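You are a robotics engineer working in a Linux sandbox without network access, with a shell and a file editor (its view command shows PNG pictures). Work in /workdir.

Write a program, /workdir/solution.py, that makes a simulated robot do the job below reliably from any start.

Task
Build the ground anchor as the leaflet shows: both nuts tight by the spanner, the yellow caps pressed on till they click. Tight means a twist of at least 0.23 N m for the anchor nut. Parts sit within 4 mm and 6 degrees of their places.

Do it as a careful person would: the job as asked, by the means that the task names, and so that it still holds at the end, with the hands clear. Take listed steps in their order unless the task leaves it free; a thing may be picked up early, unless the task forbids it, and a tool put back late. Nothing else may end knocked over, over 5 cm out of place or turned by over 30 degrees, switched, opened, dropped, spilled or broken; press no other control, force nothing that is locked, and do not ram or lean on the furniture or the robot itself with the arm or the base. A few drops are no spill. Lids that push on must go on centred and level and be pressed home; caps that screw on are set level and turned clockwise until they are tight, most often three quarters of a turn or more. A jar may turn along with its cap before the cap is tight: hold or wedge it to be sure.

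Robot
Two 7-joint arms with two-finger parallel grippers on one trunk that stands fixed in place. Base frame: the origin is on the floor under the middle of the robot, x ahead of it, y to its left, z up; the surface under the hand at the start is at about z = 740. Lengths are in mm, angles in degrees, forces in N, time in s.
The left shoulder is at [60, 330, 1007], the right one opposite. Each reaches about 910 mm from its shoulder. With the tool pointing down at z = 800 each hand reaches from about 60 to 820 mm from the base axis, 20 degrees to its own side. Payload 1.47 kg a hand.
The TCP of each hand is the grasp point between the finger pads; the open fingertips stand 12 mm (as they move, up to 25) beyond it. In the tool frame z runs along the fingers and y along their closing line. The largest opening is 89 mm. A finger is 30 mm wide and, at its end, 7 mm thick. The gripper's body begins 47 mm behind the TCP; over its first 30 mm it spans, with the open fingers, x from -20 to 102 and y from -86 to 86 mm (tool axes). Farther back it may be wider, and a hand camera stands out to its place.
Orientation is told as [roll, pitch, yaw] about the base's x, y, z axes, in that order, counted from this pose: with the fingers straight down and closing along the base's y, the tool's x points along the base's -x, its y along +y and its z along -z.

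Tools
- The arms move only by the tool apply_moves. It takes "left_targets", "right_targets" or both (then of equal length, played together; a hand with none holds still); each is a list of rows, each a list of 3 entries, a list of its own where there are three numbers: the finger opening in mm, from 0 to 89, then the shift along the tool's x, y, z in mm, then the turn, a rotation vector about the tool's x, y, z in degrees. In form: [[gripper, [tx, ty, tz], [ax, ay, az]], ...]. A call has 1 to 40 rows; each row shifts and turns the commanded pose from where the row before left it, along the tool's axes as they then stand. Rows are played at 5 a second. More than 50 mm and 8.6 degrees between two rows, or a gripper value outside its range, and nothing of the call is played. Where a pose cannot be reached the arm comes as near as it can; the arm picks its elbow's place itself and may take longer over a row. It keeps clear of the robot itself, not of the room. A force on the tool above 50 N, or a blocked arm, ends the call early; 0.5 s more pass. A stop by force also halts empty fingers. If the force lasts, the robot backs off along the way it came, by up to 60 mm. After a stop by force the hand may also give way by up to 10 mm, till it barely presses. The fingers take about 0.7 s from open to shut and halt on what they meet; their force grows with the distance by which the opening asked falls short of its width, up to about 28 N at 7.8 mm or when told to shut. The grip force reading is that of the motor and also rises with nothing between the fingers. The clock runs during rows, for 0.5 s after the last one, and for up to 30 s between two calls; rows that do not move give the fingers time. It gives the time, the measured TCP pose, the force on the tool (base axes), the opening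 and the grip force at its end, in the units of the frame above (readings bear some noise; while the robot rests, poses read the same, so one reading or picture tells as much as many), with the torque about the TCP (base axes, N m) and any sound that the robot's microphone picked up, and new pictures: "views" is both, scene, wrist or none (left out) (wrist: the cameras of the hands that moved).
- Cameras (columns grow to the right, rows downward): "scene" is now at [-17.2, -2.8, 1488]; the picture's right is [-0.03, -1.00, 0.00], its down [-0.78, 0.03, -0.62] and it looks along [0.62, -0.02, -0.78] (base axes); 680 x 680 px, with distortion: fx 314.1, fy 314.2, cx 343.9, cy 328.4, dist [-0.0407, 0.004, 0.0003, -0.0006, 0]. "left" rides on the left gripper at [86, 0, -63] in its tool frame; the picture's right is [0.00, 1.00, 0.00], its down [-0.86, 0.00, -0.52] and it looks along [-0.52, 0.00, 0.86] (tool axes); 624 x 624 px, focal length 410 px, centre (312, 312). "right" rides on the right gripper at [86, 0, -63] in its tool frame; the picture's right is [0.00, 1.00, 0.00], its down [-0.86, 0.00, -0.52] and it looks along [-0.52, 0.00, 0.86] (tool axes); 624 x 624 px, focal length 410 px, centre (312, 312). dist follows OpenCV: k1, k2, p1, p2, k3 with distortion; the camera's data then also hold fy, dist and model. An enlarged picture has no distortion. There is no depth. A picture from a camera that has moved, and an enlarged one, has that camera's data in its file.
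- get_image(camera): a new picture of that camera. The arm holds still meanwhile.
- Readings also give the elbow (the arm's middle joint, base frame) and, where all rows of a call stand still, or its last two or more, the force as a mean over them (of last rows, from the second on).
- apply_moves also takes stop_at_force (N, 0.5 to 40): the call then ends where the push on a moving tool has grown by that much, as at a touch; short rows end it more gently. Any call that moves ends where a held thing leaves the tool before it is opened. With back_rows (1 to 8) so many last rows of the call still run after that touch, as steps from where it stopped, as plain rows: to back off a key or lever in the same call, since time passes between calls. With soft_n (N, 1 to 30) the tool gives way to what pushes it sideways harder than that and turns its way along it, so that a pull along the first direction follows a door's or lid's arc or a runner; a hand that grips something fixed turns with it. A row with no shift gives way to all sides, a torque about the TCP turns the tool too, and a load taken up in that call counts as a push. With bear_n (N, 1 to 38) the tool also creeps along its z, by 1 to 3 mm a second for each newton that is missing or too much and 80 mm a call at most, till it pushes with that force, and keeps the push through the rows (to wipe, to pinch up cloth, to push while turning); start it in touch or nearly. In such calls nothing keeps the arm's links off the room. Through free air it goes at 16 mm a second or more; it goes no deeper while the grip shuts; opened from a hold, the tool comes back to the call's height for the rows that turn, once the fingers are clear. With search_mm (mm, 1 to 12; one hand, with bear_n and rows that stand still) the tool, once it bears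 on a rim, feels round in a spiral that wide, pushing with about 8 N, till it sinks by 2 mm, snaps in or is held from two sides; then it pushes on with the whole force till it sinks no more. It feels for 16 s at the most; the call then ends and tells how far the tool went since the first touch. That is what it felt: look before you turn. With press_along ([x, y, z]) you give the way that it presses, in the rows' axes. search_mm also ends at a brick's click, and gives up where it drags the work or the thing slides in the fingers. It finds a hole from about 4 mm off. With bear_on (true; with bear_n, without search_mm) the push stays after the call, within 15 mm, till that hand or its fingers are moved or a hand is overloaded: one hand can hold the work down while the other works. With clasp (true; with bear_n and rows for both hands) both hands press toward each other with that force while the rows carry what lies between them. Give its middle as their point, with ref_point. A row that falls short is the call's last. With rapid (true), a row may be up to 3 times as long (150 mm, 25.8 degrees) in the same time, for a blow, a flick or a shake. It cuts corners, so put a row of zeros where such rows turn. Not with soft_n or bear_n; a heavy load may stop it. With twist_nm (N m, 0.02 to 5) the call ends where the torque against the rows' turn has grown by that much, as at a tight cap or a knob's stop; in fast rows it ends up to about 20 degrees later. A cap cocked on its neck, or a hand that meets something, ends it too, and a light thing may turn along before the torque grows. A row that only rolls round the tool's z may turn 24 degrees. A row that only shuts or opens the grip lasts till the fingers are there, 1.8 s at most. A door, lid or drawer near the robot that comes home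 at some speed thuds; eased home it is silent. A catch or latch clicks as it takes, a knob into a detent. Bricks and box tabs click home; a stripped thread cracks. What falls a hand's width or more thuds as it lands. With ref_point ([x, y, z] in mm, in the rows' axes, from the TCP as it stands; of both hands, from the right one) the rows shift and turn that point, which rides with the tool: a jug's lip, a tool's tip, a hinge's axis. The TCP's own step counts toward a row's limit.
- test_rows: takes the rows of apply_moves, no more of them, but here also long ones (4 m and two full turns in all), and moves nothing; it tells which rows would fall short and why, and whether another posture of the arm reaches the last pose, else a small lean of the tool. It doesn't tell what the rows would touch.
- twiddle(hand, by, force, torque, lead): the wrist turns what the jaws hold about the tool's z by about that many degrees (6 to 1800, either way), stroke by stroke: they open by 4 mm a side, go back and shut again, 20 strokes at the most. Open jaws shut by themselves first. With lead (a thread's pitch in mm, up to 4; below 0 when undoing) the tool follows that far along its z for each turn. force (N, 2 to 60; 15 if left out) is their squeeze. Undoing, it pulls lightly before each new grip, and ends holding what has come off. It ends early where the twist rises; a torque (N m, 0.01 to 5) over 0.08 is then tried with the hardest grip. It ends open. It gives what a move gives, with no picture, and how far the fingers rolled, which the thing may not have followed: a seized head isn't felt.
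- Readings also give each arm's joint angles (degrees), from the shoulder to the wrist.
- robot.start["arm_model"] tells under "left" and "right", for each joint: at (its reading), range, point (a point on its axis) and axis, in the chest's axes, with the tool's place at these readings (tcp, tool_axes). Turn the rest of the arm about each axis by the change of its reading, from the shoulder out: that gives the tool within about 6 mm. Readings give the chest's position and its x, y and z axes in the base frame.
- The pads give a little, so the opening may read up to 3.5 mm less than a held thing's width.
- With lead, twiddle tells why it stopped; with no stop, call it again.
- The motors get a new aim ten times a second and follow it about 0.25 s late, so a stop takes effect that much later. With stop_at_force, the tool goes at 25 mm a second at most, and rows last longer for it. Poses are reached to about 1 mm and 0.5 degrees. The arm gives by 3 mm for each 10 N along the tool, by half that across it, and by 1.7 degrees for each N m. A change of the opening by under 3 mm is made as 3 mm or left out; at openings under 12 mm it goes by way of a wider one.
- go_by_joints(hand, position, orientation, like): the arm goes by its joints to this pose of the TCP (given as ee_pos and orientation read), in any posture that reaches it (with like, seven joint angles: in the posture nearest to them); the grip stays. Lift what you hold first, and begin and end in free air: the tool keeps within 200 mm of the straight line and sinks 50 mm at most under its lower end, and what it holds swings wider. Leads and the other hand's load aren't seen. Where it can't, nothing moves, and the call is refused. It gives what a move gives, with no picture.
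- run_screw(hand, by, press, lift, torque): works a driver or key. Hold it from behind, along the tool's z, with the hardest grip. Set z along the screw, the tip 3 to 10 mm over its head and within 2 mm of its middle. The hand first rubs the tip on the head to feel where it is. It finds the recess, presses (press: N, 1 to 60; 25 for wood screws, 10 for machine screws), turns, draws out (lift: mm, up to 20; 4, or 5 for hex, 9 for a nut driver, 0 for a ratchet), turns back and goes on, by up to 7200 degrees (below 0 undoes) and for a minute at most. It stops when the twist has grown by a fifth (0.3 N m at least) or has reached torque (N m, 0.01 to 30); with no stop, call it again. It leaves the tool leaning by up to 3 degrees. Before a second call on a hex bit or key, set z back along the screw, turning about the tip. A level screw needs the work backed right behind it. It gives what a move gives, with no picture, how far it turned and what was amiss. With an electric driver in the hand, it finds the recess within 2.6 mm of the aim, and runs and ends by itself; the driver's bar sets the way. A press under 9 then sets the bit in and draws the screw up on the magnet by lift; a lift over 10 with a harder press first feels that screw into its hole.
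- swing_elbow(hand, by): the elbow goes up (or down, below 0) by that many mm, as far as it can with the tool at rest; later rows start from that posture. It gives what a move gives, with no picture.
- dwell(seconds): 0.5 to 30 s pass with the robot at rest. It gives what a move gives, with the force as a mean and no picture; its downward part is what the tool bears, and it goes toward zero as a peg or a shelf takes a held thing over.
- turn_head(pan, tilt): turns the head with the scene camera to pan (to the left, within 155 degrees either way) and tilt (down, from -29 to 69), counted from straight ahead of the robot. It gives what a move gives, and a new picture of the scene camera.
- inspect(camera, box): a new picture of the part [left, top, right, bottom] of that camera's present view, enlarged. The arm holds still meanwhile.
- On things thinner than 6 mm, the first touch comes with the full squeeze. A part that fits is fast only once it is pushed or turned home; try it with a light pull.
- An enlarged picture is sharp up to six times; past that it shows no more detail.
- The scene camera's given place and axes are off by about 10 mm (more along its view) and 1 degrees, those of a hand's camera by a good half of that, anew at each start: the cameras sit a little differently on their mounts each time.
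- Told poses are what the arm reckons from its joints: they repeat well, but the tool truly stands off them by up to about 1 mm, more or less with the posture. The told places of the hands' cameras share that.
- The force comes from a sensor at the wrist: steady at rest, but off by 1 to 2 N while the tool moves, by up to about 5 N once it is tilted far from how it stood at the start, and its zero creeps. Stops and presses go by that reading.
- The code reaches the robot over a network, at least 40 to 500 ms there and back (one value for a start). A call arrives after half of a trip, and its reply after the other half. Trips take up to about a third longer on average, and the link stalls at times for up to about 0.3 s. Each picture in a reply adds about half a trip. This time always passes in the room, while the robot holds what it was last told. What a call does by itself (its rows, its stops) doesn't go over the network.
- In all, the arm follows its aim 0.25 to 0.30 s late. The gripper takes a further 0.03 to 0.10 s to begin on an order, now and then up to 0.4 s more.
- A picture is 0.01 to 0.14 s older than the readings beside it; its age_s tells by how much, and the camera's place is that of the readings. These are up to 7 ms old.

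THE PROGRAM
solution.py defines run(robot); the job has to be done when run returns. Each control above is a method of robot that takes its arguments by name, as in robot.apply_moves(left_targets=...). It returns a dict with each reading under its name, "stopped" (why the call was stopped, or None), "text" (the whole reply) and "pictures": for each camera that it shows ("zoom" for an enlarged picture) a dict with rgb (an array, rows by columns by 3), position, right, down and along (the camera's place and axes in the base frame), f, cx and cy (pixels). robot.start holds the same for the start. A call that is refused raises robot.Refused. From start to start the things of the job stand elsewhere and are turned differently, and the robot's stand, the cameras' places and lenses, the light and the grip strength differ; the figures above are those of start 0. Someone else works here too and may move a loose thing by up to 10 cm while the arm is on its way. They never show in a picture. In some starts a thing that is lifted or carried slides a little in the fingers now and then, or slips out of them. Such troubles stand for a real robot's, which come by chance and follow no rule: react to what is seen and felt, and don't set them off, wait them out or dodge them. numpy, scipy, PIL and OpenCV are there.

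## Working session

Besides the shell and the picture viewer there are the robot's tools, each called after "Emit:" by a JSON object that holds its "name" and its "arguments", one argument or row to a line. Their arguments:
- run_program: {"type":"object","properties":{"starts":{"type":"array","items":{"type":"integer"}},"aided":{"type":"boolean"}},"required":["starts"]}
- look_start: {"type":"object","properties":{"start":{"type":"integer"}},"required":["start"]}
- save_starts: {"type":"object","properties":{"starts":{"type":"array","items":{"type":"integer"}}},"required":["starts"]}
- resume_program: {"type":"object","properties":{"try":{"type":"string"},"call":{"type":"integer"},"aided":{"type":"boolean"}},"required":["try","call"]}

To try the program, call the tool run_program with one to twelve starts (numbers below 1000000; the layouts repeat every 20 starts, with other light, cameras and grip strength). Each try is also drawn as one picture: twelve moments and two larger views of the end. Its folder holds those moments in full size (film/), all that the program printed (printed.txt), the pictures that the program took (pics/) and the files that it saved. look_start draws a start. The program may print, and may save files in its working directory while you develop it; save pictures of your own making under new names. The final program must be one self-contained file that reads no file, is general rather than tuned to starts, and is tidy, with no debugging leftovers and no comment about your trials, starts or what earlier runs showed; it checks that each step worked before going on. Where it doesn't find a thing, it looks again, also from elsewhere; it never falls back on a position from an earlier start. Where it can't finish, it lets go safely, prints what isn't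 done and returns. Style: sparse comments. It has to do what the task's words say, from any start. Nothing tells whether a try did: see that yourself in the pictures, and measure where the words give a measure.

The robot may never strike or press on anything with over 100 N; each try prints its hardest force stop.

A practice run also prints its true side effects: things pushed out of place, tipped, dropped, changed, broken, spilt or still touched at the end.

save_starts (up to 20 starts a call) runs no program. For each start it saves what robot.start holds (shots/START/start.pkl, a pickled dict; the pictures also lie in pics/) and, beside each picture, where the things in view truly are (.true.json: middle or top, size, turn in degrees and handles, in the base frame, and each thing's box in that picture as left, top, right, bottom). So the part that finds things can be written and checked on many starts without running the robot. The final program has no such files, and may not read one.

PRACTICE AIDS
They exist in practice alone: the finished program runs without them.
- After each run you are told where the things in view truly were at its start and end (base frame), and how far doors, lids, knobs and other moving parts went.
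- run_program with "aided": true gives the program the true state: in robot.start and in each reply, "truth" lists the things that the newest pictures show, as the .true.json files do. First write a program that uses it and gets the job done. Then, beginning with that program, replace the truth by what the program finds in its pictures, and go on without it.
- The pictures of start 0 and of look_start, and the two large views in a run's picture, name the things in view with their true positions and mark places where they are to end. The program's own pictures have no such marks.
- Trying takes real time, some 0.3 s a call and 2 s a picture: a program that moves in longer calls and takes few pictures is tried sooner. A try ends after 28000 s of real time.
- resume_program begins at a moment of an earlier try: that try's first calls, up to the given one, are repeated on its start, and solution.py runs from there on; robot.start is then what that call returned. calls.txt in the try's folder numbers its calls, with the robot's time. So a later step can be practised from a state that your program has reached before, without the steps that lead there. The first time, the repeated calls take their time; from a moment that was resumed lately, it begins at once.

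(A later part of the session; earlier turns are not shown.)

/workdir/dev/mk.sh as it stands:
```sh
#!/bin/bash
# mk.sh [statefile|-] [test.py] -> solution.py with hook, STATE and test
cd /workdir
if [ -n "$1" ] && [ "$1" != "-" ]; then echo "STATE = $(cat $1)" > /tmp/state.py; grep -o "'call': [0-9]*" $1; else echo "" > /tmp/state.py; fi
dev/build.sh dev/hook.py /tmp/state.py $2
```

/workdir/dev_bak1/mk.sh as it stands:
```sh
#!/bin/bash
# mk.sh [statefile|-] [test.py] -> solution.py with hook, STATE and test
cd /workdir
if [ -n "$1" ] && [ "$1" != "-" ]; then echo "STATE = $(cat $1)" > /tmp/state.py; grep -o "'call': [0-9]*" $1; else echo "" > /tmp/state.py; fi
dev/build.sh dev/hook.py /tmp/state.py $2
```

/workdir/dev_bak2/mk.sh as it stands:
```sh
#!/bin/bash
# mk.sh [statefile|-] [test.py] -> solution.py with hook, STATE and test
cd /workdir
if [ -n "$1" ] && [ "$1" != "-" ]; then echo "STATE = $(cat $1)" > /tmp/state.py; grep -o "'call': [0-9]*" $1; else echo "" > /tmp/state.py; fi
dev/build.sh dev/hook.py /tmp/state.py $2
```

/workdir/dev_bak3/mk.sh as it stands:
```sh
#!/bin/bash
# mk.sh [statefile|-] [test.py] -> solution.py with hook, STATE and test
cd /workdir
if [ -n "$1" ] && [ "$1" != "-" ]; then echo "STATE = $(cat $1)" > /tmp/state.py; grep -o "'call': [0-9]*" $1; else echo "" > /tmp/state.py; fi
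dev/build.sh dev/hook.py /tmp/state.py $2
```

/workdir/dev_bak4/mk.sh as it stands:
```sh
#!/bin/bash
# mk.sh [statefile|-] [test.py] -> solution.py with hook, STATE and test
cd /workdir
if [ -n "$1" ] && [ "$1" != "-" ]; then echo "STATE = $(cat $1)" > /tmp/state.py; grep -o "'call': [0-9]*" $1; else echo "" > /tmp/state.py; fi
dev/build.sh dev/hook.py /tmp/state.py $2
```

```bash
cd /workdir; cat dev/p4_job.py
```

```text
# ---------------------------------------------------------------- parts

class Grip:
    """A way to hold a part: the tool's pose in the part's frame and the width between the pads."""

    def __init__(self, point, yaw, tips, width, play=5.0, cost=0.0, run=0.0):
        """run: how far from the point the part may be taken as well, along the pads."""
        self.tip, self.opening = tip_reach(width), min(width + 2 * play, OPEN)
        self.hold = Pose([point[0], point[1], tips + self.tip], hand_axes(yaw))
        self.width, self.cost, self.run = width, cost, run
        section = ((-3, 0), (2, 0), (7, 0), (0, 10), (14, 10), (0, 22), (14, 22), (14, 35), (18, 40), (40, 60))
        self.fingers = np.array([(x, side * (self.opening / 2 + y), self.tip - z)
                                 for y, z in section for x in np.linspace(-15, 15, 7) for side in (-1, 1)])
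        self.hull = np.vstack([self.fingers, HAND])


class Part:
    """height: of its frame over a flat surface; rest: the same over the board as it lies ready.

    tumble: the tilt from which it still falls upright, and the next tilt at which it lies still.
    """

    def __init__(self, shape, solid, height, rest, side, grips, leeway=(8.0, 4.0, 1.0), tumble=(90, 180)):
        self.shape, self.solid, self.height, self.rest, self.side = shape, solid, height, rest, side
        self.grips, self.leeway, self.tumble, self.name = grips, leeway, tumble, shape.name
        self.close_shape, self.sure = (HEAD_SHAPE, 0.70) if shape is SPANNER_SHAPE else (shape, 0.77)
        self.round = shape.period != 360
        self.reversible = shape in (RING_SHAPE, WASHER_SHAPE, NUT_SHAPE)

    def settled(self, pose, ground):
        """The pose the right way up if both ways are alike, level if it nearly is, and not sunk into the ground."""
        middle = pose(self.solid.middle)
        if self.reversible and pose.tilt > 90:
            pose = pose.turned(180 * pose.R[:, 0], middle)
        if pose.tilt < (7 if self.round else 3):
            pose = pose.turned(-lean_and_yaw(pose.R)[0], middle)
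        return pose.raised(np.clip(-np.quantile(ground.clearances(self.solid.points(pose)), 0.3), 0, 3))

    def blocks(self, place):
        points, tube = place(self.shape.edges[:, :3]), self.shape.tube
        groups = points[:, None] if tube else [points]
        return [((g[:, 0].min() - tube, g[:, 0].max() + tube, g[:, 1].min() - tube, g[:, 1].max() + tube),
                 place.p[2] + tube) for g in groups]


def bow_grips():
    for point in arc((-22, 0), 42, 46, 115, 245, n=13):
        yaw = np.degrees(np.arctan2(point[4], point[3]))
        for flip in (0, 180):
            yield Grip(point, yaw + flip, -4.0, 13.5, play=7.0, cost=abs(point[1]) / 400)


def round_grips(step, tips, width):
    return [Grip((0, 0), yaw, tips, width) for yaw in range(0, 360, step)]


RING = Part(RING_SHAPE, RING_SOLID, 6.0, 10.0, 1, list(bow_grips()), leeway=(8.0, 5.0, 8.0))
CLAMP = Part(CLAMP_SHAPE, CLAMP_SOLID, 14.0, 14.0, 1,
             [Grip((-9.5, 0), yaw, -7.0, 47.0, play=4.0, run=26.0) for yaw in (90, 270)]
             + [Grip((-9.5, 0), yaw, -6.0, 76.0, play=4.0, cost=0.05, run=14.0) for yaw in (0, 180)], tumble=(70, 90))
WASHER = Part(WASHER_SHAPE, WASHER_SOLID, 3.0, 11.0, -1, round_grips(15, -6.0, 26.0))
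NUT = Part(NUT_SHAPE, NUT_SOLID, 8.0, 14.0, -1, round_grips(60, -6.5, 17.0))
CAP = Part(CAP_SHAPE, CAP_SOLID, 15.0, 15.0, -1, round_grips(15, -9.0, 26.0), tumble=(35, 93))
SPANNER = Part(SPANNER_SHAPE, SPANNER_SOLID, 7.0, 17.0, 0, [Grip((SHANK_HOLD, SHANK_Y), 180, -8.5, 13.5, run=40.0)],
               tumble=(78, 180))


def makeshift_grips(part, pose, ground, count):
    """Random holds on a part that lies askew, as (cost, grip, tool, pitch), all in the anchor's frame.

    pitch: how the hand is to lean when it sets the part down, so that this comes as near to upright as it can.
    """
    solid, frame = part.solid, pose
    if part is SPANNER and abs(pose.R[2, 1]) > 0.7:  # on edge it is taken by its faces
        frame = pose.turned(-np.sign(pose.R[2, 1]) * 90 * pose.R[:, 0], pose(solid.middle))
    for _ in range(count):
        grip = part.grips[RANDOM.integers(len(part.grips))]
        run, rise, turned = RANDOM.uniform(-1, 1, 3) * [grip.run, part.height / 4 - 0.7, 30 * part.round]
        aside, lean, skew = RANDOM.uniform(-1, 1, 3) * RANDOM.uniform(0, 1, 3) ** RANDOM.choice([0, 2]) * [12, 42, 25]
        pads = frame @ Pose([*grip.hold.p[:2], solid.middle[2]], spin(turned) @ grip.hold.R)
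        across = pads.R @ turn([skew, 0, 0])[:, 1] * RANDOM.choice([-1, 1])
        level = unit(np.cross(UP, across))
        axes = np.stack([level, across, np.cross(level, across)], 1) @ turn([0, lean, 0])
        depth = RANDOM.uniform(2, 14)
        tool = Pose(pads([run, 0, rise]) + axes @ [aside, 0, depth - grip.tip], axes)
        short = max(0.0, -ground.clearances(tool(grip.hull)).min()) / max(-axes[2, 2], 0.5)
        tool, depth = tool @ Pose([0, 0, -short]), depth - short
        hull = tool(grip.hull)
        if -axes[2, 2] < 0.72 or depth < 0.8 or ground.clearances(hull).min() < -0.1 or hull[:, 0].max() > FAR_LIMIT:
            continue
        body, top = solid.points(tool.inv() @ pose), tool.R.T @ frame.R[:, 2]
        beside = inside(np.abs(body), (-1, 16, grip.opening / 2 - 1, 60), solid.tube) & (body[:, 2] < grip.tip + 2)
        if beside.any() or body[:, 2].min() < -42 + solid.tube:
            continue
        upright = wrap(np.degrees(np.arctan2(top[0], -top[2])) - 25, 180 if part.reversible else 360) + 25
        pitch = np.clip(upright, -20, 70)
        tilt = abs(upright - pitch)
        if tilt > part.tumble[0]:
            pitch = np.clip(upright - np.sign(upright) * part.tumble[1], -20, 70)
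            tilt = part.tumble[1] + 4 * abs(abs(upright - pitch) - part.tumble[1])
        vertical = hand_axes(0, [0, pitch, 0])[2]
        drop = max(0.0, (body @ vertical).min() - solid.tube - (grip.hull @ vertical).min())
        pinched = np.mean([ground.clearances(hull + 3 * way).min() < -1 for way in ring_of(1, 4) @ np.eye(2, 3)])
        cost = (tilt + 0.15 * np.degrees(np.arccos(-axes[2, 2])) + 0.1 * abs(pitch) + 2 * drop
                + 0.8 * abs(skew) + 0.3 * abs(run) + 0.7 * abs(aside) + 25 / depth + 20 * pinched
                + 0.3 * abs(turned) * (part is NUT) + 100 * grip.cost)
        yield cost, grip, tool, pitch


def locate(view, shape, guess, reach, leeway, yaw_range=6):
    """The shape's pose near the guess, or None."""
    for _, level in match(view, shape, guess.p, reach, (guess.yaw - yaw_range, guess.yaw + yaw_range), 2):
        start = Pose(level.p, turn(lean_and_yaw(guess.R)[0]) @ (level.R if shape.period else spin(guess.yaw)))
        pose, support = refine([view], shape, start, leeway, Pose(guess.p, start.R))
        if support > 0.5 and shape.coloured(view, pose):
            return pose
    return None


# ---------------------------------------------------------------- the workplace

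class Bench:
    """Getting about, finding the anchor, and finding, taking and putting down the parts."""

    def __init__(self, robot):
        self.scene = robot.start["pictures"]["scene"]
        self.left, self.right = Arm(robot, "left"), Arm(robot, "right")
        self.rough = None
        self.ground, self.fitted = Ground(), []
        self.missed, self.homes, self.last_seen, self.astray = [], {}, {}, set()

    def go(self, arm, goal, grip=None):
        cruise = (arm.anchor or self.rough).p[2] + STUD_TOP + 55
        if not arm.travel(goal, cruise, grip):
            raise Trouble("a move was cut short")
        if goal.p[2] > cruise + 70:
            arm.tuck()

    def park(self, arm):
        near = self.rough.p if self.rough else np.array([0.0, 0.0, TABLE_Z - TABLE])
        goal = Pose([340.0, near[1] + arm.sign * 470, near[2] + 230], hand_axes(arm.sign * 150))
        if arm.travel(goal, near[2] + 150, None if arm.part else 20):
            arm.tuck()

    def view(self, arm, point, radius, distance, about, pitch=0.0):
        """Goes to look at the point from one side, keeping clear of the robot and what stands behind the board."""
        stand = arm.view_pose(point, distance, arm.anchor.yaw + arm.sign * about, pitch)
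        beyond = arm.anchor.inv()(stand(HAND))[:, 0].max() - BOARD_BOX[1] - 25
        ahead = max(NEAR_LIMIT - stand.p[0], 0.0) - max(beyond, 0.0)
        self.go(arm, stand.shifted(ahead * arm.anchor.R[:, 0]), None if arm.part else OPEN)
        return arm.look(point, radius)

    def use(self, arm):
        other = self.right if arm is self.left else self.left
        if self.rough is None:
            arm.tuck()
            other.tuck()
            self.find_anchor()
        if abs(other.aim.p[1] - self.rough.p[1]) < 440:
            self.park(other)
        if arm.anchor is None:
            self.calibrate(arm)

    # ---- the anchor

    def find_anchor(self):
        picture = self.scene
        for head in ((0, 55), (25, 50), (-25, 50), None):
            view = View(picture, told_camera(picture))
            slab = find_slab(view, [450.0, 0.0, TABLE_Z - TABLE + SLAB], (400, 550))
            if slab:
                self.rough = slab.raised(-SLAB)
                return
            if head:
                self.park(self.left)
                self.park(self.right)
                picture = self.left.ask("turn_head", pan=head[0], tilt=head[1])["pictures"]["scene"]
        raise Trouble("the slab was not found")

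    def survey(self, arm):
        """A wide view of the slab from the hand, and the anchor's rough pose in it."""
        near = arm.anchor or self.rough
        for about, pitch in ((90, 20), (135, 12), (60, 12)):
            self.go(arm, arm.view_pose(near.p, 330, arm.sign * about, pitch))
            view = arm.look()
            slab = find_slab(view, near.raised(SLAB).p, (220, 240), 2.0)
            if slab:
                return view, slab.raised(-SLAB)
        raise Trouble("the hand's camera does not show the slab")

    def calibrate(self, arm):
        """Finds the camera's true place on the hand and the anchor's pose from several views of the rivets."""
        view, first = self.survey(arm)
        grey = np.median(view.colours(first(box(-68, 70, -80, 80, SLAB, n=20)[:, :3])), axis=0)
        arm.gains = arm.gains * grey.mean() / grey
        sigma = np.array([6, 6, 9, 0.7, 0.7, 0.7, 25, 25, 8, 8])

        def unpack(x):
            return CAMERA_MOUNT @ Pose(x[:3], turn(x[3:6])), Pose(first.p + x[6:9], spin(x[9]) @ first.R)

        def misses(x):
            mount, anchor = unpack(x)
            return np.concatenate([(view.pixels(anchor(RIVETS[k]), view.tool @ mount) - u) / view.scale(anchor.p)
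                                   for view, k, u in sightings])

        x, sightings, anchor = np.zeros(10), [], first
        views = [(280, 90, 20, 0, (0, 0)), (280, 90, 20, 0, (0, 110)), (280, 90, 20, 0, (0, -110)),
                 (175, 90, 0, 0, (0, 0)), (210, 30, 0, 0, (0, 0)), (210, 60, 0, 20, (0, 0)), (210, 120, 0, -20, (0, 0)),
                 (190, 180, 0, 0, (0, 0)), (200, 235, 0, 0, (0, 0)), (260, 135, 0, 0, (0, 0)),
                 (190, 150, 24, 0, (0, 0)), (230, 60, 10, 0, (-50, 0)), (230, 110, -10, 0, (0, 0))]
        for count, (distance, about, pitch, roll, aside) in enumerate(views, 1):
            self.go(arm, arm.view_pose(anchor([*aside, 0]), distance, arm.sign * about, pitch, roll), OPEN)
            reach = 16 if sightings else 40
            view = arm.look(anchor.p, 64 + reach)
            sighted = find_rivets(view, anchor, reach)
            if sighted:
                sightings += [(view, k, view.pixels(point)) for k, point in sighted.items()]
                x = least_squares(lambda x: np.r_[misses(x) / 0.6, x / sigma], x, loss="soft_l1").x
                arm.mount, anchor = unpack(x)
            if count >= 9 and len(sightings) >= 26 and np.median(np.abs(misses(x))) < 0.4:
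                arm.anchor = anchor
                return
        raise Trouble("the rivets could not be made out")

    def find_again(self, arm):
        """Finds the anchor anew by its rivets, in case it has been moved; a fallen part may hide them."""
        for attempt, about in enumerate((90, 150, 90, 150, 210)):
            near = arm.anchor if attempt < 2 else self.survey(arm)[1]
            self.go(arm, arm.view_pose(near.p, 240, arm.sign * about), OPEN)
            sighted = find_rivets(arm.look(near.p, 104), near, 40)
            if sighted:
                seen, model = np.array(list(sighted.values())), RIVETS[list(sighted)]
                R = spin(np.angle(np.vdot((model - model.mean(0)) @ [1, 1j, 0], seen @ [1, 1j, 0]), deg=True))
                found = Pose(seen.mean(0) - R @ model.mean(0), R)
                if norm(found(RIVETS) - arm.anchor(RIVETS)) > 4:
                    arm.anchor = found
                return

    def see(self, arm, part, place, leeway, reach=5, yaw_range=8):
        """Looks for the part at its place on the anchor, from other sides if need be; gives its pose or None."""
        guess = arm.anchor @ place
        middle = guess(part.shape.edges[:, :3].mean(0))
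        for about in (180, 110, 40) if part.round else (90, 150, 210):
            self.go(arm, arm.view_pose(middle, 140 + 1.5 * part.shape.radius, arm.sign * about), max(arm.grip, 60))
            view = arm.look(middle, part.shape.radius + reach + 3)
            pose = locate(view, part.shape, guess, reach, leeway, 30 if part.round else yaw_range)
            if pose:
                return pose
        return None

    # ---- finding and taking parts

    def candidates(self, arm, part):
        """Yields (views, pose, whether it lies level on the board): where it was lost, lies ready, or elsewhere."""
        home = (0, 205 * part.side) if part.side else (-100, 0)
        if part in self.last_seen:
            self.astray.add(part)
            yield from self.strays(arm, part, self.last_seen[part])
        if part not in self.astray:
            centre = arm.anchor([*home, BOARD])
            view = self.view(arm, centre, 135, 340, 90, 22)
            finds = []
            for score, start in match(view, part.shape, centre + part.rest * UP, 150, count=5):
                if score > 0.3 and part.shape.coloured(view, start):
                    pose, support = refine([view], part.shape, start, (5.0, *part.leeway[1:]))
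                    if support > 0.4:
                        finds.append((score + support, pose))
            for _, pose in sorted(finds, key=lambda find: -find[0]):
                yield [view], pose, True
        for spot in [home] + [(x, arm.sign * y) for y in (0, 190, -130, 360) for x in (60, -100)]:
            yield from self.strays(arm, part, spot)

    def hunt(self, arm, part, centre, reach):
        """Looks from four sides for the part in any pose round centre, which is given in the anchor's frame."""
        point, wide = arm.anchor(centre), reach > 60
        radius = reach + (10 if wide else part.solid.radius)
        distance = 300 if wide else 160 + radius
        ahead = arm.sign * (arm.bearing(point) - arm.anchor.yaw)
        views = [self.view(arm, point, radius, distance + 2 * pitch, ahead + about, pitch)
                 for about, pitch in ((300, 0), (180, 0), (60, 0), (120, 22))]
        finds = []
        for score, pose in search(views, part.solid, arm.anchor, self.ground, centre, reach, 90000 if wide else 45000):
            middle = pose(part.solid.middle)
            fitted = any(other is part and norm((place.p - middle)[:2]) < 10 for other, place in self.fitted)
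            if score > part.sure - (0.17 if wide else 0.1) and middle[0] < FAR_LIMIT - 14 and not fitted:
                finds.append((score, part.settled(pose, self.ground), middle))
        return views, sorted(finds, key=lambda find: norm(find[2] - centre) if find[0] > part.sure else 1e3 - find[0])

    def strays(self, arm, part, spot):
        """Yields what is found of the part round the spot, after a closer look where there is doubt."""
        wide, finds = self.hunt(arm, part, np.array([*spot, BOARD + 15]), 125)
        for find in finds:
            views, closer = (wide, [find]) if find[0] > part.sure else self.hunt(arm, part, find[2], 28)
            for _, pose, _ in closer[:1]:
                yield views, arm.anchor @ pose, pose.tilt < 1 and pose.p[2] < BOARD + part.rest + 4

    def clear_spot(self, arm, part):
        """The emptiest bit of the board on the arm's side, in the anchor's frame."""
        view = self.view(arm, arm.anchor([-30, 205 * arm.sign, BOARD]), 200, 360, 90, 22)
        x, y = np.mgrid[-170:30 if part.round else 170:2.0, 40:380:2.0]
        points = np.stack([x, arm.sign * y, np.full_like(x, BOARD)], -1)
        free = is_blue(view.colours(arm.anchor(points), cv2.blur(view.image, (3, 3)))) & view.shows(arm.anchor(points))
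        room = cv2.distanceTransform(np.uint8(free & (x > x.min()) & (x < x.max())), cv2.DIST_L2, 5)
        room = cv2.GaussianBlur(room, (0, 0), part.solid.radius / 6)
        return points[np.unravel_index(room.argmax(), room.shape)]

    def makeshift(self, arm, part, pose, views):
        """The best hold on a part that lies askew, as (grip, tool, pitch), or None."""
        best = np.inf, None
        for cost, grip, tool, pitch in makeshift_grips(part, arm.anchor.inv() @ pose, self.ground, 20000):
            if cost > best[0]:
                continue
            off_slab = ~inside(tool(grip.fingers), SLAB_BOX)
            tool = arm.anchor @ tool
            before = tool @ Pose([0, 0, -65])
            if abs(arm.roll(tool)) < 150 and all(norm(arm.within_reach(at).p - at.p) < 10 for at in (before, tool)):
                free = np.any([is_blue(view.colours(tool(grip.fingers))) for view in views], 0)
                cost += 150 * np.mean(off_slab & ~free) + 30 * self.misses(tool)
                best = min(best, (cost, (grip, tool, pitch)), key=lambda option: option[0])
        return best[1]

    def lay_out(self, arm, part, pose, grip, tool, pitch):
        """Moves a part that lies askew or in the way to a clear spot, and turns it toward upright."""
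        self.missed.append(tool)
        yaw = arm.anchor.yaw + arm.sign * (50 if part.round else 90)
        goal = Pose(R=hand_axes(yaw, spin(yaw) @ [0, pitch, 0]))
        laid = goal @ tool.inv() @ pose
        if part is SPANNER and abs(laid.R[2, 1]) > 0.7:
            goal = goal.turned(25 * unit(np.cross(laid.R[:, 2], UP)), goal.p)
            laid = goal @ tool.inv() @ pose
        on_end = part is SPANNER and abs(laid.R[2, 0]) > 0.5
        if part in self.homes and abs(laid.R[2, 2]) > 0.9:
            spot = self.homes[part](part.solid.middle)
        else:  # what is stood on end falls toward the hand
            spot = arm.anchor(self.clear_spot(arm, part)) - 60 * on_end * spin(yaw)[:, 0]
        goal.p = spot - [*laid(part.solid.middle)[:2], part.solid.points(laid)[:, 2].min() - part.solid.tube]
        self.go(arm, tool @ Pose([0, 0, -65]), grip.opening)
        arm.feel(tool @ Pose([0, 0, 2.5]), 4, step=4)
        if norm(arm.pose.p - tool.p) < 4:
            arm.squeeze(0)
            held = arm.pose.inv() @ pose
            if arm.width > 1.5 and arm.feel(arm.aim.raised(20), 12, step=4):
                arm.part, arm.held, arm.origin = part, held, pose
                arm.rise(90)
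                self.go(arm, Pose(goal.raised(150).p, hand_axes(yaw)))
                if pitch > 30:
                    arm.go_by_joints(goal.raised(150))
                arm.move(goal.raised(30))
                arm.feel(goal.raised(-15), 3, step=3)
                return self.let_go(arm, *((50, 110) if on_end else (14, 30)))
            arm.set_grip(grip.opening)
        arm.move(arm.aim @ Pose([0, 0, -65]), step=10)

    def misses(self, tool):
        """How often a grip like this one has failed."""
        return sum(norm(tool.p - old.p) < 15 and abs(wrap(hand_yaw(tool) - hand_yaw(old))) < 25
                   for old in self.missed)

    def crowding(self, arm, view, part, pose, grip):
        """How much stands in the fingers' way for this grip; infinite where the hand must not go."""
        tool = pose @ grip.hold
        hull = arm.anchor.inv()(tool(grip.hull))
        hull[:, 2] += max(0.0, (arm.anchor.inv() @ pose).p[2] - part.height - hull[:, 2].min())
        if self.ground.clearances(hull).min() < -2.5 or hull[:, 0].max() > FAR_LIMIT:
            return np.inf
        soles = tool([(x, side * y, grip.tip) for x in np.linspace(-18, 18, 13) for side in (-1, 1)
                      for y in np.linspace(grip.width / 2 + 2, grip.opening / 2 + 11, 7)])
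        rgb = view.colours(soles)
        other = ~is_blue(rgb)
        if part is RING:
            other &= redness(rgb) < 0.05
        return 4 * float(other.mean()) + max(0.0, hull[:, 0].max() - BOARD_BOX[1]) / 400

    def choose_grip(self, arm, view, part, pose, place):
        best = np.inf, None
        for grip in part.grips:
            tool = pose @ grip.hold
            roll = max(abs(arm.roll(at @ grip.hold)) for at in ([pose, arm.anchor @ place] if place else [pose]))
            if roll < 160 and norm(arm.within_reach(tool).p - tool.p) < 25:
                cost = grip.cost + (roll / 200) ** 4 / 4 + self.misses(tool)
                cost += self.crowding(arm, view, part, pose, grip)
                best = min(best, (cost, grip), key=lambda option: option[0])
        return best[1]

    def take(self, arm, part, place=None):
        """Picks the part up, with a grip that also suits the place where it is to go."""
        if arm.part is part:
            return
        failed = []
        for _ in range(10):
            for views, pose, level in self.candidates(arm, part):
                fresh = sum(norm(pose.p - point) < 10 for point in failed) < 2
                grip = level and fresh and self.choose_grip(arm, views[-1], part, pose, place)
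                makeshift = not grip and len(views) > 1 and self.makeshift(arm, part, pose, views)
                if grip or makeshift:
                    break
            else:
                break
            if len(views) > 1:
                self.last_seen[part] = (arm.anchor.inv() @ pose)(part.solid.middle)[:2]
            if makeshift:
                self.lay_out(arm, part, pose, *makeshift)
            elif self.grasp(arm, part, pose, grip, views[-1]):
                return
            else:
                failed.append(pose.p)
                self.missed.append(pose @ grip.hold)
        raise Trouble(f"no {part.name} could be picked up")

    def grasp(self, arm, part, pose, grip, overview):
        shape = part.close_shape
        self.go(arm, (pose @ grip.hold).raised(26), grip.opening)
        view = arm.look(pose(shape.edges[:, :3].mean(0)), shape.radius + 9)
        near = locate(view, shape, pose, 8, part.leeway)
        if near is None:
            return False
        if part in (RING, SPANNER) and norm(near.p - pose.p) < 5:
            near = refine([view, overview], part.shape, near, part.leeway)[0]
        goal = near @ grip.hold
        arm.move(goal.raised(14))
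        arm.feel(goal, 4, step=3)
        floor = near.p[2] - part.height + grip.tip
        if arm.pose.p[2] < max(goal.p[2] + 1.8, floor + 2.5):
            arm.squeeze(grip.width - 10)
            if -4.5 < arm.width - grip.width < 3:
                arm.part, arm.held = part, arm.pose.inv() @ near
                arm.origin = self.homes.setdefault(part, near) if part is SPANNER else near
                arm.rise(14)
                return True
            arm.set_grip(grip.opening)
        arm.rise(30)
        return False

    def in_hand(self, arm, view=None):
        """Looks how the part now sits in the fingers; tells how far it has slid."""
        part, shape = arm.part, arm.part.close_shape
        view = view or arm.look((arm.pose @ arm.held)(shape.edges[:, :3].mean(0)), shape.radius + 8)
        leeway = {RING: (3.0, 4.0, 8.0), SPANNER: (3.0, 1.0, 0.7)}.get(part, (2.0, 1.0, 3.0))
        pose = locate(view, shape, view.tool @ arm.held, 8, leeway)
        if pose is None:
            raise Trouble(f"the {part.name} is not seen in the fingers")
        before, arm.held = arm.held, view.tool.inv() @ pose
        return norm(arm.held.p - before.p)

    def part_with(self, arm):
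        self.last_seen[arm.part] = (arm.anchor.inv() @ arm.pose @ arm.held)(arm.part.solid.middle)[:2]
        arm.part = None

    def let_go(self, arm, by=8, back=30):
        self.part_with(arm)
        arm.set_grip(arm.width + by)
        arm.move(arm.aim @ Pose([0, 0, -back]), step=8, rest=0)

    def put_back(self, arm):
        """Sets what the hand holds down where it was taken from."""
        self.go(arm, arm.origin.raised(16) @ arm.held.inv())
        with suppress(Trouble):
            self.in_hand(arm)
        goal = arm.origin @ arm.held.inv()
        arm.move(goal.raised(10))
        arm.feel(goal.raised(-3), 2.5)
        self.let_go(arm)

    def free_hand(self, arm):
        """After a mishap: lifts the hand clear and puts back what it still holds."""
        arm.aim = arm.pose
        if arm.part and (arm.reading("grasp_force") < 8 or "left the tool" in str(arm.reply["stopped"])):
            self.part_with(arm)
        arm.rise(30)
        if arm.part:
            self.put_back(arm)
```

```bash
cd /workdir; cat dev/hook.py; cat dev/t2.py; cat dev/dropper.py; cat dev/last.sh; ls runs | tail -5
```

```text
# ---- dev hook
import pickle as _pk, time as _time, traceback as _tb
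np.set_printoptions(precision=2, suppress=True, linewidth=220)
import builtins as _bi
_LOG = open('log.txt', 'w')
def print(*a):
    t = ' '.join(map(str, a)); _LOG.write(t + '\n'); _LOG.flush()
    if t.startswith(('the ', 'not done', 'END', 'freeing', '! NO', '! HUNT', '! MAKE')) and 'forced' not in t: _bi.print(t[:200])
_S = dict(n=0, calls=0, verbose=True, save=True, job=None)
_call = Arm.call
def _c(self, control, **a):
    old = self.reply
    try: return _call(self, control, **a)
    finally:
        if self.reply is not old: _log(self, control, self.reply)
def _log(self, control, r):
    _S['calls'] += 1
    extra = [k for k in r['text'].split('\n') if not k.startswith(('left_', 'right_', 'time_s', 'chest', 'head')) and 'joints allow' not in k and k.strip()]
    extra = [e.replace("the force on the tool changed by as much as was asked; the commanded pose now lies on the row's line, as far along as the tool got", 'touch') for e in extra]
    extra = [e.replace('; the commanded pose is now the measured one', '') for e in extra]
    if control not in ('inspect', 'get_image') and (_S['verbose'] or extra):
        s = self.side
        print(f"  #{_S['calls']} t{r['time_s']} {s[0]} {control[:5]} p{r[s+'_ee_pos']} o{r[s+'_orientation']} F{r[s+'_force']} T{r[s+'_ft_torque']} w{r[s+'_gripper_width']}/{r[s+'_grasp_force']} E{np.round(r[s+'_elbow']).astype(int).tolist()} J{np.round(r[s+'_joint angles']).astype(int).tolist()}".replace(', ', ' '), *extra)
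Arm.call = _c
_look = Arm.look
def _l(self, point=None, radius=None):
    v = _look(self, point, radius); _S['calls'] += 1; _S['n'] += 1; v.n = _S['n']
    if _S['save']:
        cv2.imwrite(f"v{v.n:03d}.png", np.clip(v.image / np.float32(self.gains), 0, 255).round().astype(np.uint8)[:, :, ::-1])
        an = self.anchor
        _pk.dump(dict(cam=(v.camera.p, v.camera.R), tool=(v.tool.p, v.tool.R), opening=v.opening, f=v.f, centre=v.centre, gains=self.gains, side=self.side, anchor=None if an is None else (an.p, an.R), point=point), open(f"v{v.n:03d}.pkl", 'wb'))
    return v
Arm.look = _l
def ps(p, ref=None):
    if p is None: return 'None'
    if ref is not None: p = ref.inv() @ p
    l, y = lean_and_yaw(p.R if p.R[2, 2] > 0 else p.R @ DOWN)
    return '[%.2f %.2f %.2f | %.1f %.1f y%.1f]' % (*p.p, l[0], l[1], y)
_refine = refine
def refine(views, shape, start, leeway, prior=None):
    pose, sup = _refine(views, shape, start, leeway, prior)
    if shape.name not in ('rivet',):
        v = views[0]; n = getattr(v, 'n', 0)
        print(f"    v{n} {shape.name} {ps(pose)} sup {sup:.2f} col {shape.coloured(v, pose)}" + (f" tool {ps(Pose(R=DOWN) @ v.tool.inv() @ pose)}" if v.tool is not None and norm(v.tool.p - pose.p) < 110 else ''))
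        if _S['save']:
            im = getattr(v, 'ov', None)
            if im is None: im = v.ov = np.ascontiguousarray(np.clip(255 * (v.image / 255) ** .7, 0, 255).astype(np.uint8))
            P = shape.outline(pose, v.camera.p)[0]
            for u in v.pixels(P[v.shows(P)]): cv2.circle(im, tuple(np.round(u * 8).astype(int).tolist()), 9, (0, 255, 0) if sup > .5 else (255, 0, 255), -1, cv2.LINE_AA, 3)
            cv2.putText(im, f'v{n}', (5, 22), 0, .8, (255, 255, 0), 2)
            cv2.imwrite(f"o{n:03d}.jpg", im[:, :, ::-1])
    return pose, sup
_cal = Bench.calibrate
def _k(self, arm):
    vb = _S['verbose']; _S['verbose'] = False
    _cal(self, arm); _S['verbose'] = vb
    d = CAMERA_MOUNT.inv() @ arm.mount
    print('CAL', arm.side, d.p, vector_of(d.R), ps(arm.anchor), arm.gains, 'call', _S['calls'])
Bench.calibrate = _k
def _P(p): return None if p is None else (p.p.tolist(), p.R.tolist())
def _U(p): return None if p is None else Pose(*p)
_PARTS = {p.name: p for p in (RING, CLAMP, WASHER, NUT, CAP, SPANNER)}
def dump(job, name):
    st = {}
    for a in (job.left, job.right):
        st[a.side] = dict(mount=_P(a.mount), gains=np.array(a.gains).tolist(), anchor=_P(a.anchor), aim=_P(a.aim), grip=a.grip, part=a.part and a.part.name, held=_P(a.held), origin=_P(a.origin))
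    st.update(rough=_P(job.rough), left_steps=len(job.steps), fitted=[(p.name, _P(q)) for p, q in job.fitted], call=_S['calls'], homes={p.name: _P(q) for p, q in job.homes.items()}, last={p.name: list(map(float, q)) for p, q in job.last_seen.items()}, astray=[p.name for p in job.astray])
    open(name + '.state', 'w').write(repr(st))
def restore(job, st):
    for a in (job.left, job.right):
        s = st[a.side]; a.mount = _U(s['mount']); a.gains = np.array(s['gains']); a.anchor = _U(s['anchor']); a.aim = _U(s['aim']); a.grip = s['grip']
        a.part = _PARTS.get(s['part']); a.held = _U(s['held']); a.origin = _U(s['origin'])
    job.homes = {_PARTS[n]: _U(q) for n, q in st.get('homes', {}).items()}
    job.last_seen = {_PARTS[n]: q for n, q in st.get('last', {}).items()}
    job.rough = _U(st['rough']); job.steps = job.steps[len(job.steps) - st['left_steps']:]
    last = dict(job.last_seen)
    for n, q in st['fitted']: job.built(_PARTS[n], _U(q))
    job.last_seen = last; job.astray = {_PARTS[n] for n in st.get('astray', [])}
class _Proxy:
    def __init__(s, robot):
        s._r = robot; s.Refused = robot.Refused
        s.start = dict(robot.dwell(seconds=0.5)); s.start['pictures'] = {c: robot.get_image(camera=c)['pictures'][c] for c in ('left', 'right')}; s.start['pictures']['scene'] = None
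    def __getattr__(s, k): return getattr(s._r, k)
def resumed(robot, st):
    j = Job(_Proxy(robot)); restore(j, st); _S['calls'] = st['call'] + 3; _S['job'] = j
    return j
_use = Bench.use
_init = Job.__init__
def _in(self, robot): _init(self, robot); _S['job'] = self
Job.__init__ = _in
_T0 = _time.time()
def _u(self, arm):
    _use(self, arm); n = 11 - len(self.steps); _S['job'] = self
    k = _S.setdefault('tries', {}).setdefault(n, 0); _S['tries'][n] += 1
    print(f'STEP {n}.{k} {self.steps[0][0]} call {_S["calls"]} t {arm.reply["time_s"]} real {_time.time() - _T0:.0f} cpu {_time.process_time():.0f}'); dump(self, f's{n}_{k}')
Bench.use = _u
_sight = Job.sight
def _si(self, arm, shape, place, view):
    old = arm.anchor; p = _sight(self, arm, shape, place, view)
    print('  SIGHT', shape.name, p and ps(Pose(arm.anchor(place.p), arm.anchor.R), old @ Pose(place.p))); return p
Job.sight = _si
_search = search
def search(views, solid, anchor, ground, centre, reach, count):
    f = _search(views, solid, anchor, ground, centre, reach, count)
    print('!' if _S.get('loud') else ' ', 'HUNT v%d' % views[0].n, np.round(centre).astype(int).tolist(), reach, ' ; '.join('%.2f %s t%.0f' % (sc, np.round(p(solid.middle)).astype(int).tolist(), p.tilt) for sc, p in f[:3]))
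    for v in views[1::2]:
        im = np.ascontiguousarray(np.clip(255 * (v.image / 255) ** .7, 0, 255).astype(np.uint8))
        for (sc, p), col in zip(f, [(0, 255, 0), (255, 0, 255), (255, 255, 0)]):
            P = anchor @ p; e = P.inv()(v.camera.p) - solid.body - solid.middle
            for u in v.pixels(solid.points(P)[np.maximum(*((e * n).sum(1) for n in solid.normals)) >= 0]): cv2.circle(im, tuple(np.round(u * 8).astype(int).tolist()), 14, col, -1, cv2.LINE_AA, 3)
        cv2.putText(im, f'v{v.n}', (5, 22), 0, .8, (255, 255, 0), 2); cv2.imwrite(f"o{v.n:03d}.jpg", im[:, :, ::-1])
    return f
_mk = Bench.makeshift
def _m(self, arm, part, pose, views):
    dump(self, 'm%d' % _S['n'])
    r = _mk(self, arm, part, pose, views)
    if r is None: return print('! NO MAKESHIFT', part.name, ps(pose, arm.anchor))
    grip, tool, pitch = r
    print('!' if _S.get('loud') else ' ', 'MAKESHIFT', part.name, ps(pose, arm.anchor), 't%.0f' % pose.tilt, 'w', grip.width, 'tool', ps(arm.anchor.inv() @ tool), 'pitch %.0f' % pitch, 'call', _S['calls']); return r
Bench.makeshift = _m
_see = Bench.see
def _se(self, arm, part, place, *a, **k):
    p = _see(self, arm, part, place, *a, **k); print('  SEE', part.name, ps(p, arm.anchor @ place)); return p
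Bench.see = _se
_ih = Bench.in_hand
def _i(self, arm, view=None):
    r = _ih(self, arm, view)
    if r > 0.6: print('  SLID %.2f' % r, ps(Pose(R=DOWN) @ arm.held))
    return r
Bench.in_hand = _i
_br = Job.bring
def _b(self, arm, *a):
    g = _br(self, arm, *a); print('  GOAL', ps(g)); return g
Job.bring = _b
_run = run
def run(robot):
    if 'STATE' not in globals(): _run(robot)
    else:
        j = resumed(robot, STATE); j.build(); [j.park(a) for a in (j.left, j.right)]
    print('END left', len(_S['job'].steps), 't', max(a.reply['time_s'] for a in (_S['job'].left, _S['job'].right)), 'real %.0f cpu %.0f' % (_time.time() - _T0, _time.process_time()))


_S['loud'] = False
_take = Job.take
def _t(self, arm, part, place=None):
    had = arm.part is part
    _take(self, arm, part, place)
    n = 11 - len(self.steps)
    if n in _D['plan'] and (not had or n == 8):
        _D['plan'].remove(n); _D['armed'] = True
Job.take = _t
_run2 = run
def run(robot):
    seed = int(abs(robot.start['left_ee_pos'][1]) * 10); r = _D['rng'] = np.random.default_rng(seed + SALT)
    _D['plan'] = PLAN(r); print('! plan', _D['plan'])
    _run2(robot)


# ---- practice only: lets the held part fall during the next carry
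_D = dict(armed=False, rng=None)
_call2 = Arm.call
def _cd(self, control, **a):
    key = f'{self.side}_targets'
    if _D['armed'] and control == 'apply_moves' and self.part and len(a.get(key, [])) > 5 and 'stop_at_force' not in a:
        rows = a[key]; flat = [k for k, r in enumerate(rows) if np.hypot(*r[1][:2]) > 3]
        if len(flat) > 3:
            lo = _D.get('from', 0.3)
            k = flat[int(_D['rng'].uniform(lo, 1) * len(flat))]
            rows = rows[:k] + [[min(self.width + 12, 89.0), r[1], r[2]] for r in rows[k:k + 2]]
            _D['armed'] = False; name = self.part.name
            r = _call2(self, control, **{**a, key: rows})
            r['stopped'] = 'the held thing left the tool'; self.grip = rows[-1][0]; self.aim = self.pose
            print('! dropped', name, (self.anchor.inv()(self.pose.p)).round())
            raise Trouble('the %s slipped out (forced)' % name)
    return _call2(self, control, **a)
Arm.call = _cd
#!/bin/bash
cd /workdir; d=$(ls -d runs/* | tail -${1:-1} | head -1); echo $d; cut -c1-${2:-190} $d/log.txt
034_start72
034_start74
034_start75
034_start76
034_start79
```

```bash
cd /workdir; rm -rf dev_bak5; cp -r dev dev_bak5; dev/mk.sh -; python3 -m pyflakes solution.py 2>&1 | head; wc -l solution.py
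```

```text
python3.13: No module named pyflakes
1753 solution.py
```

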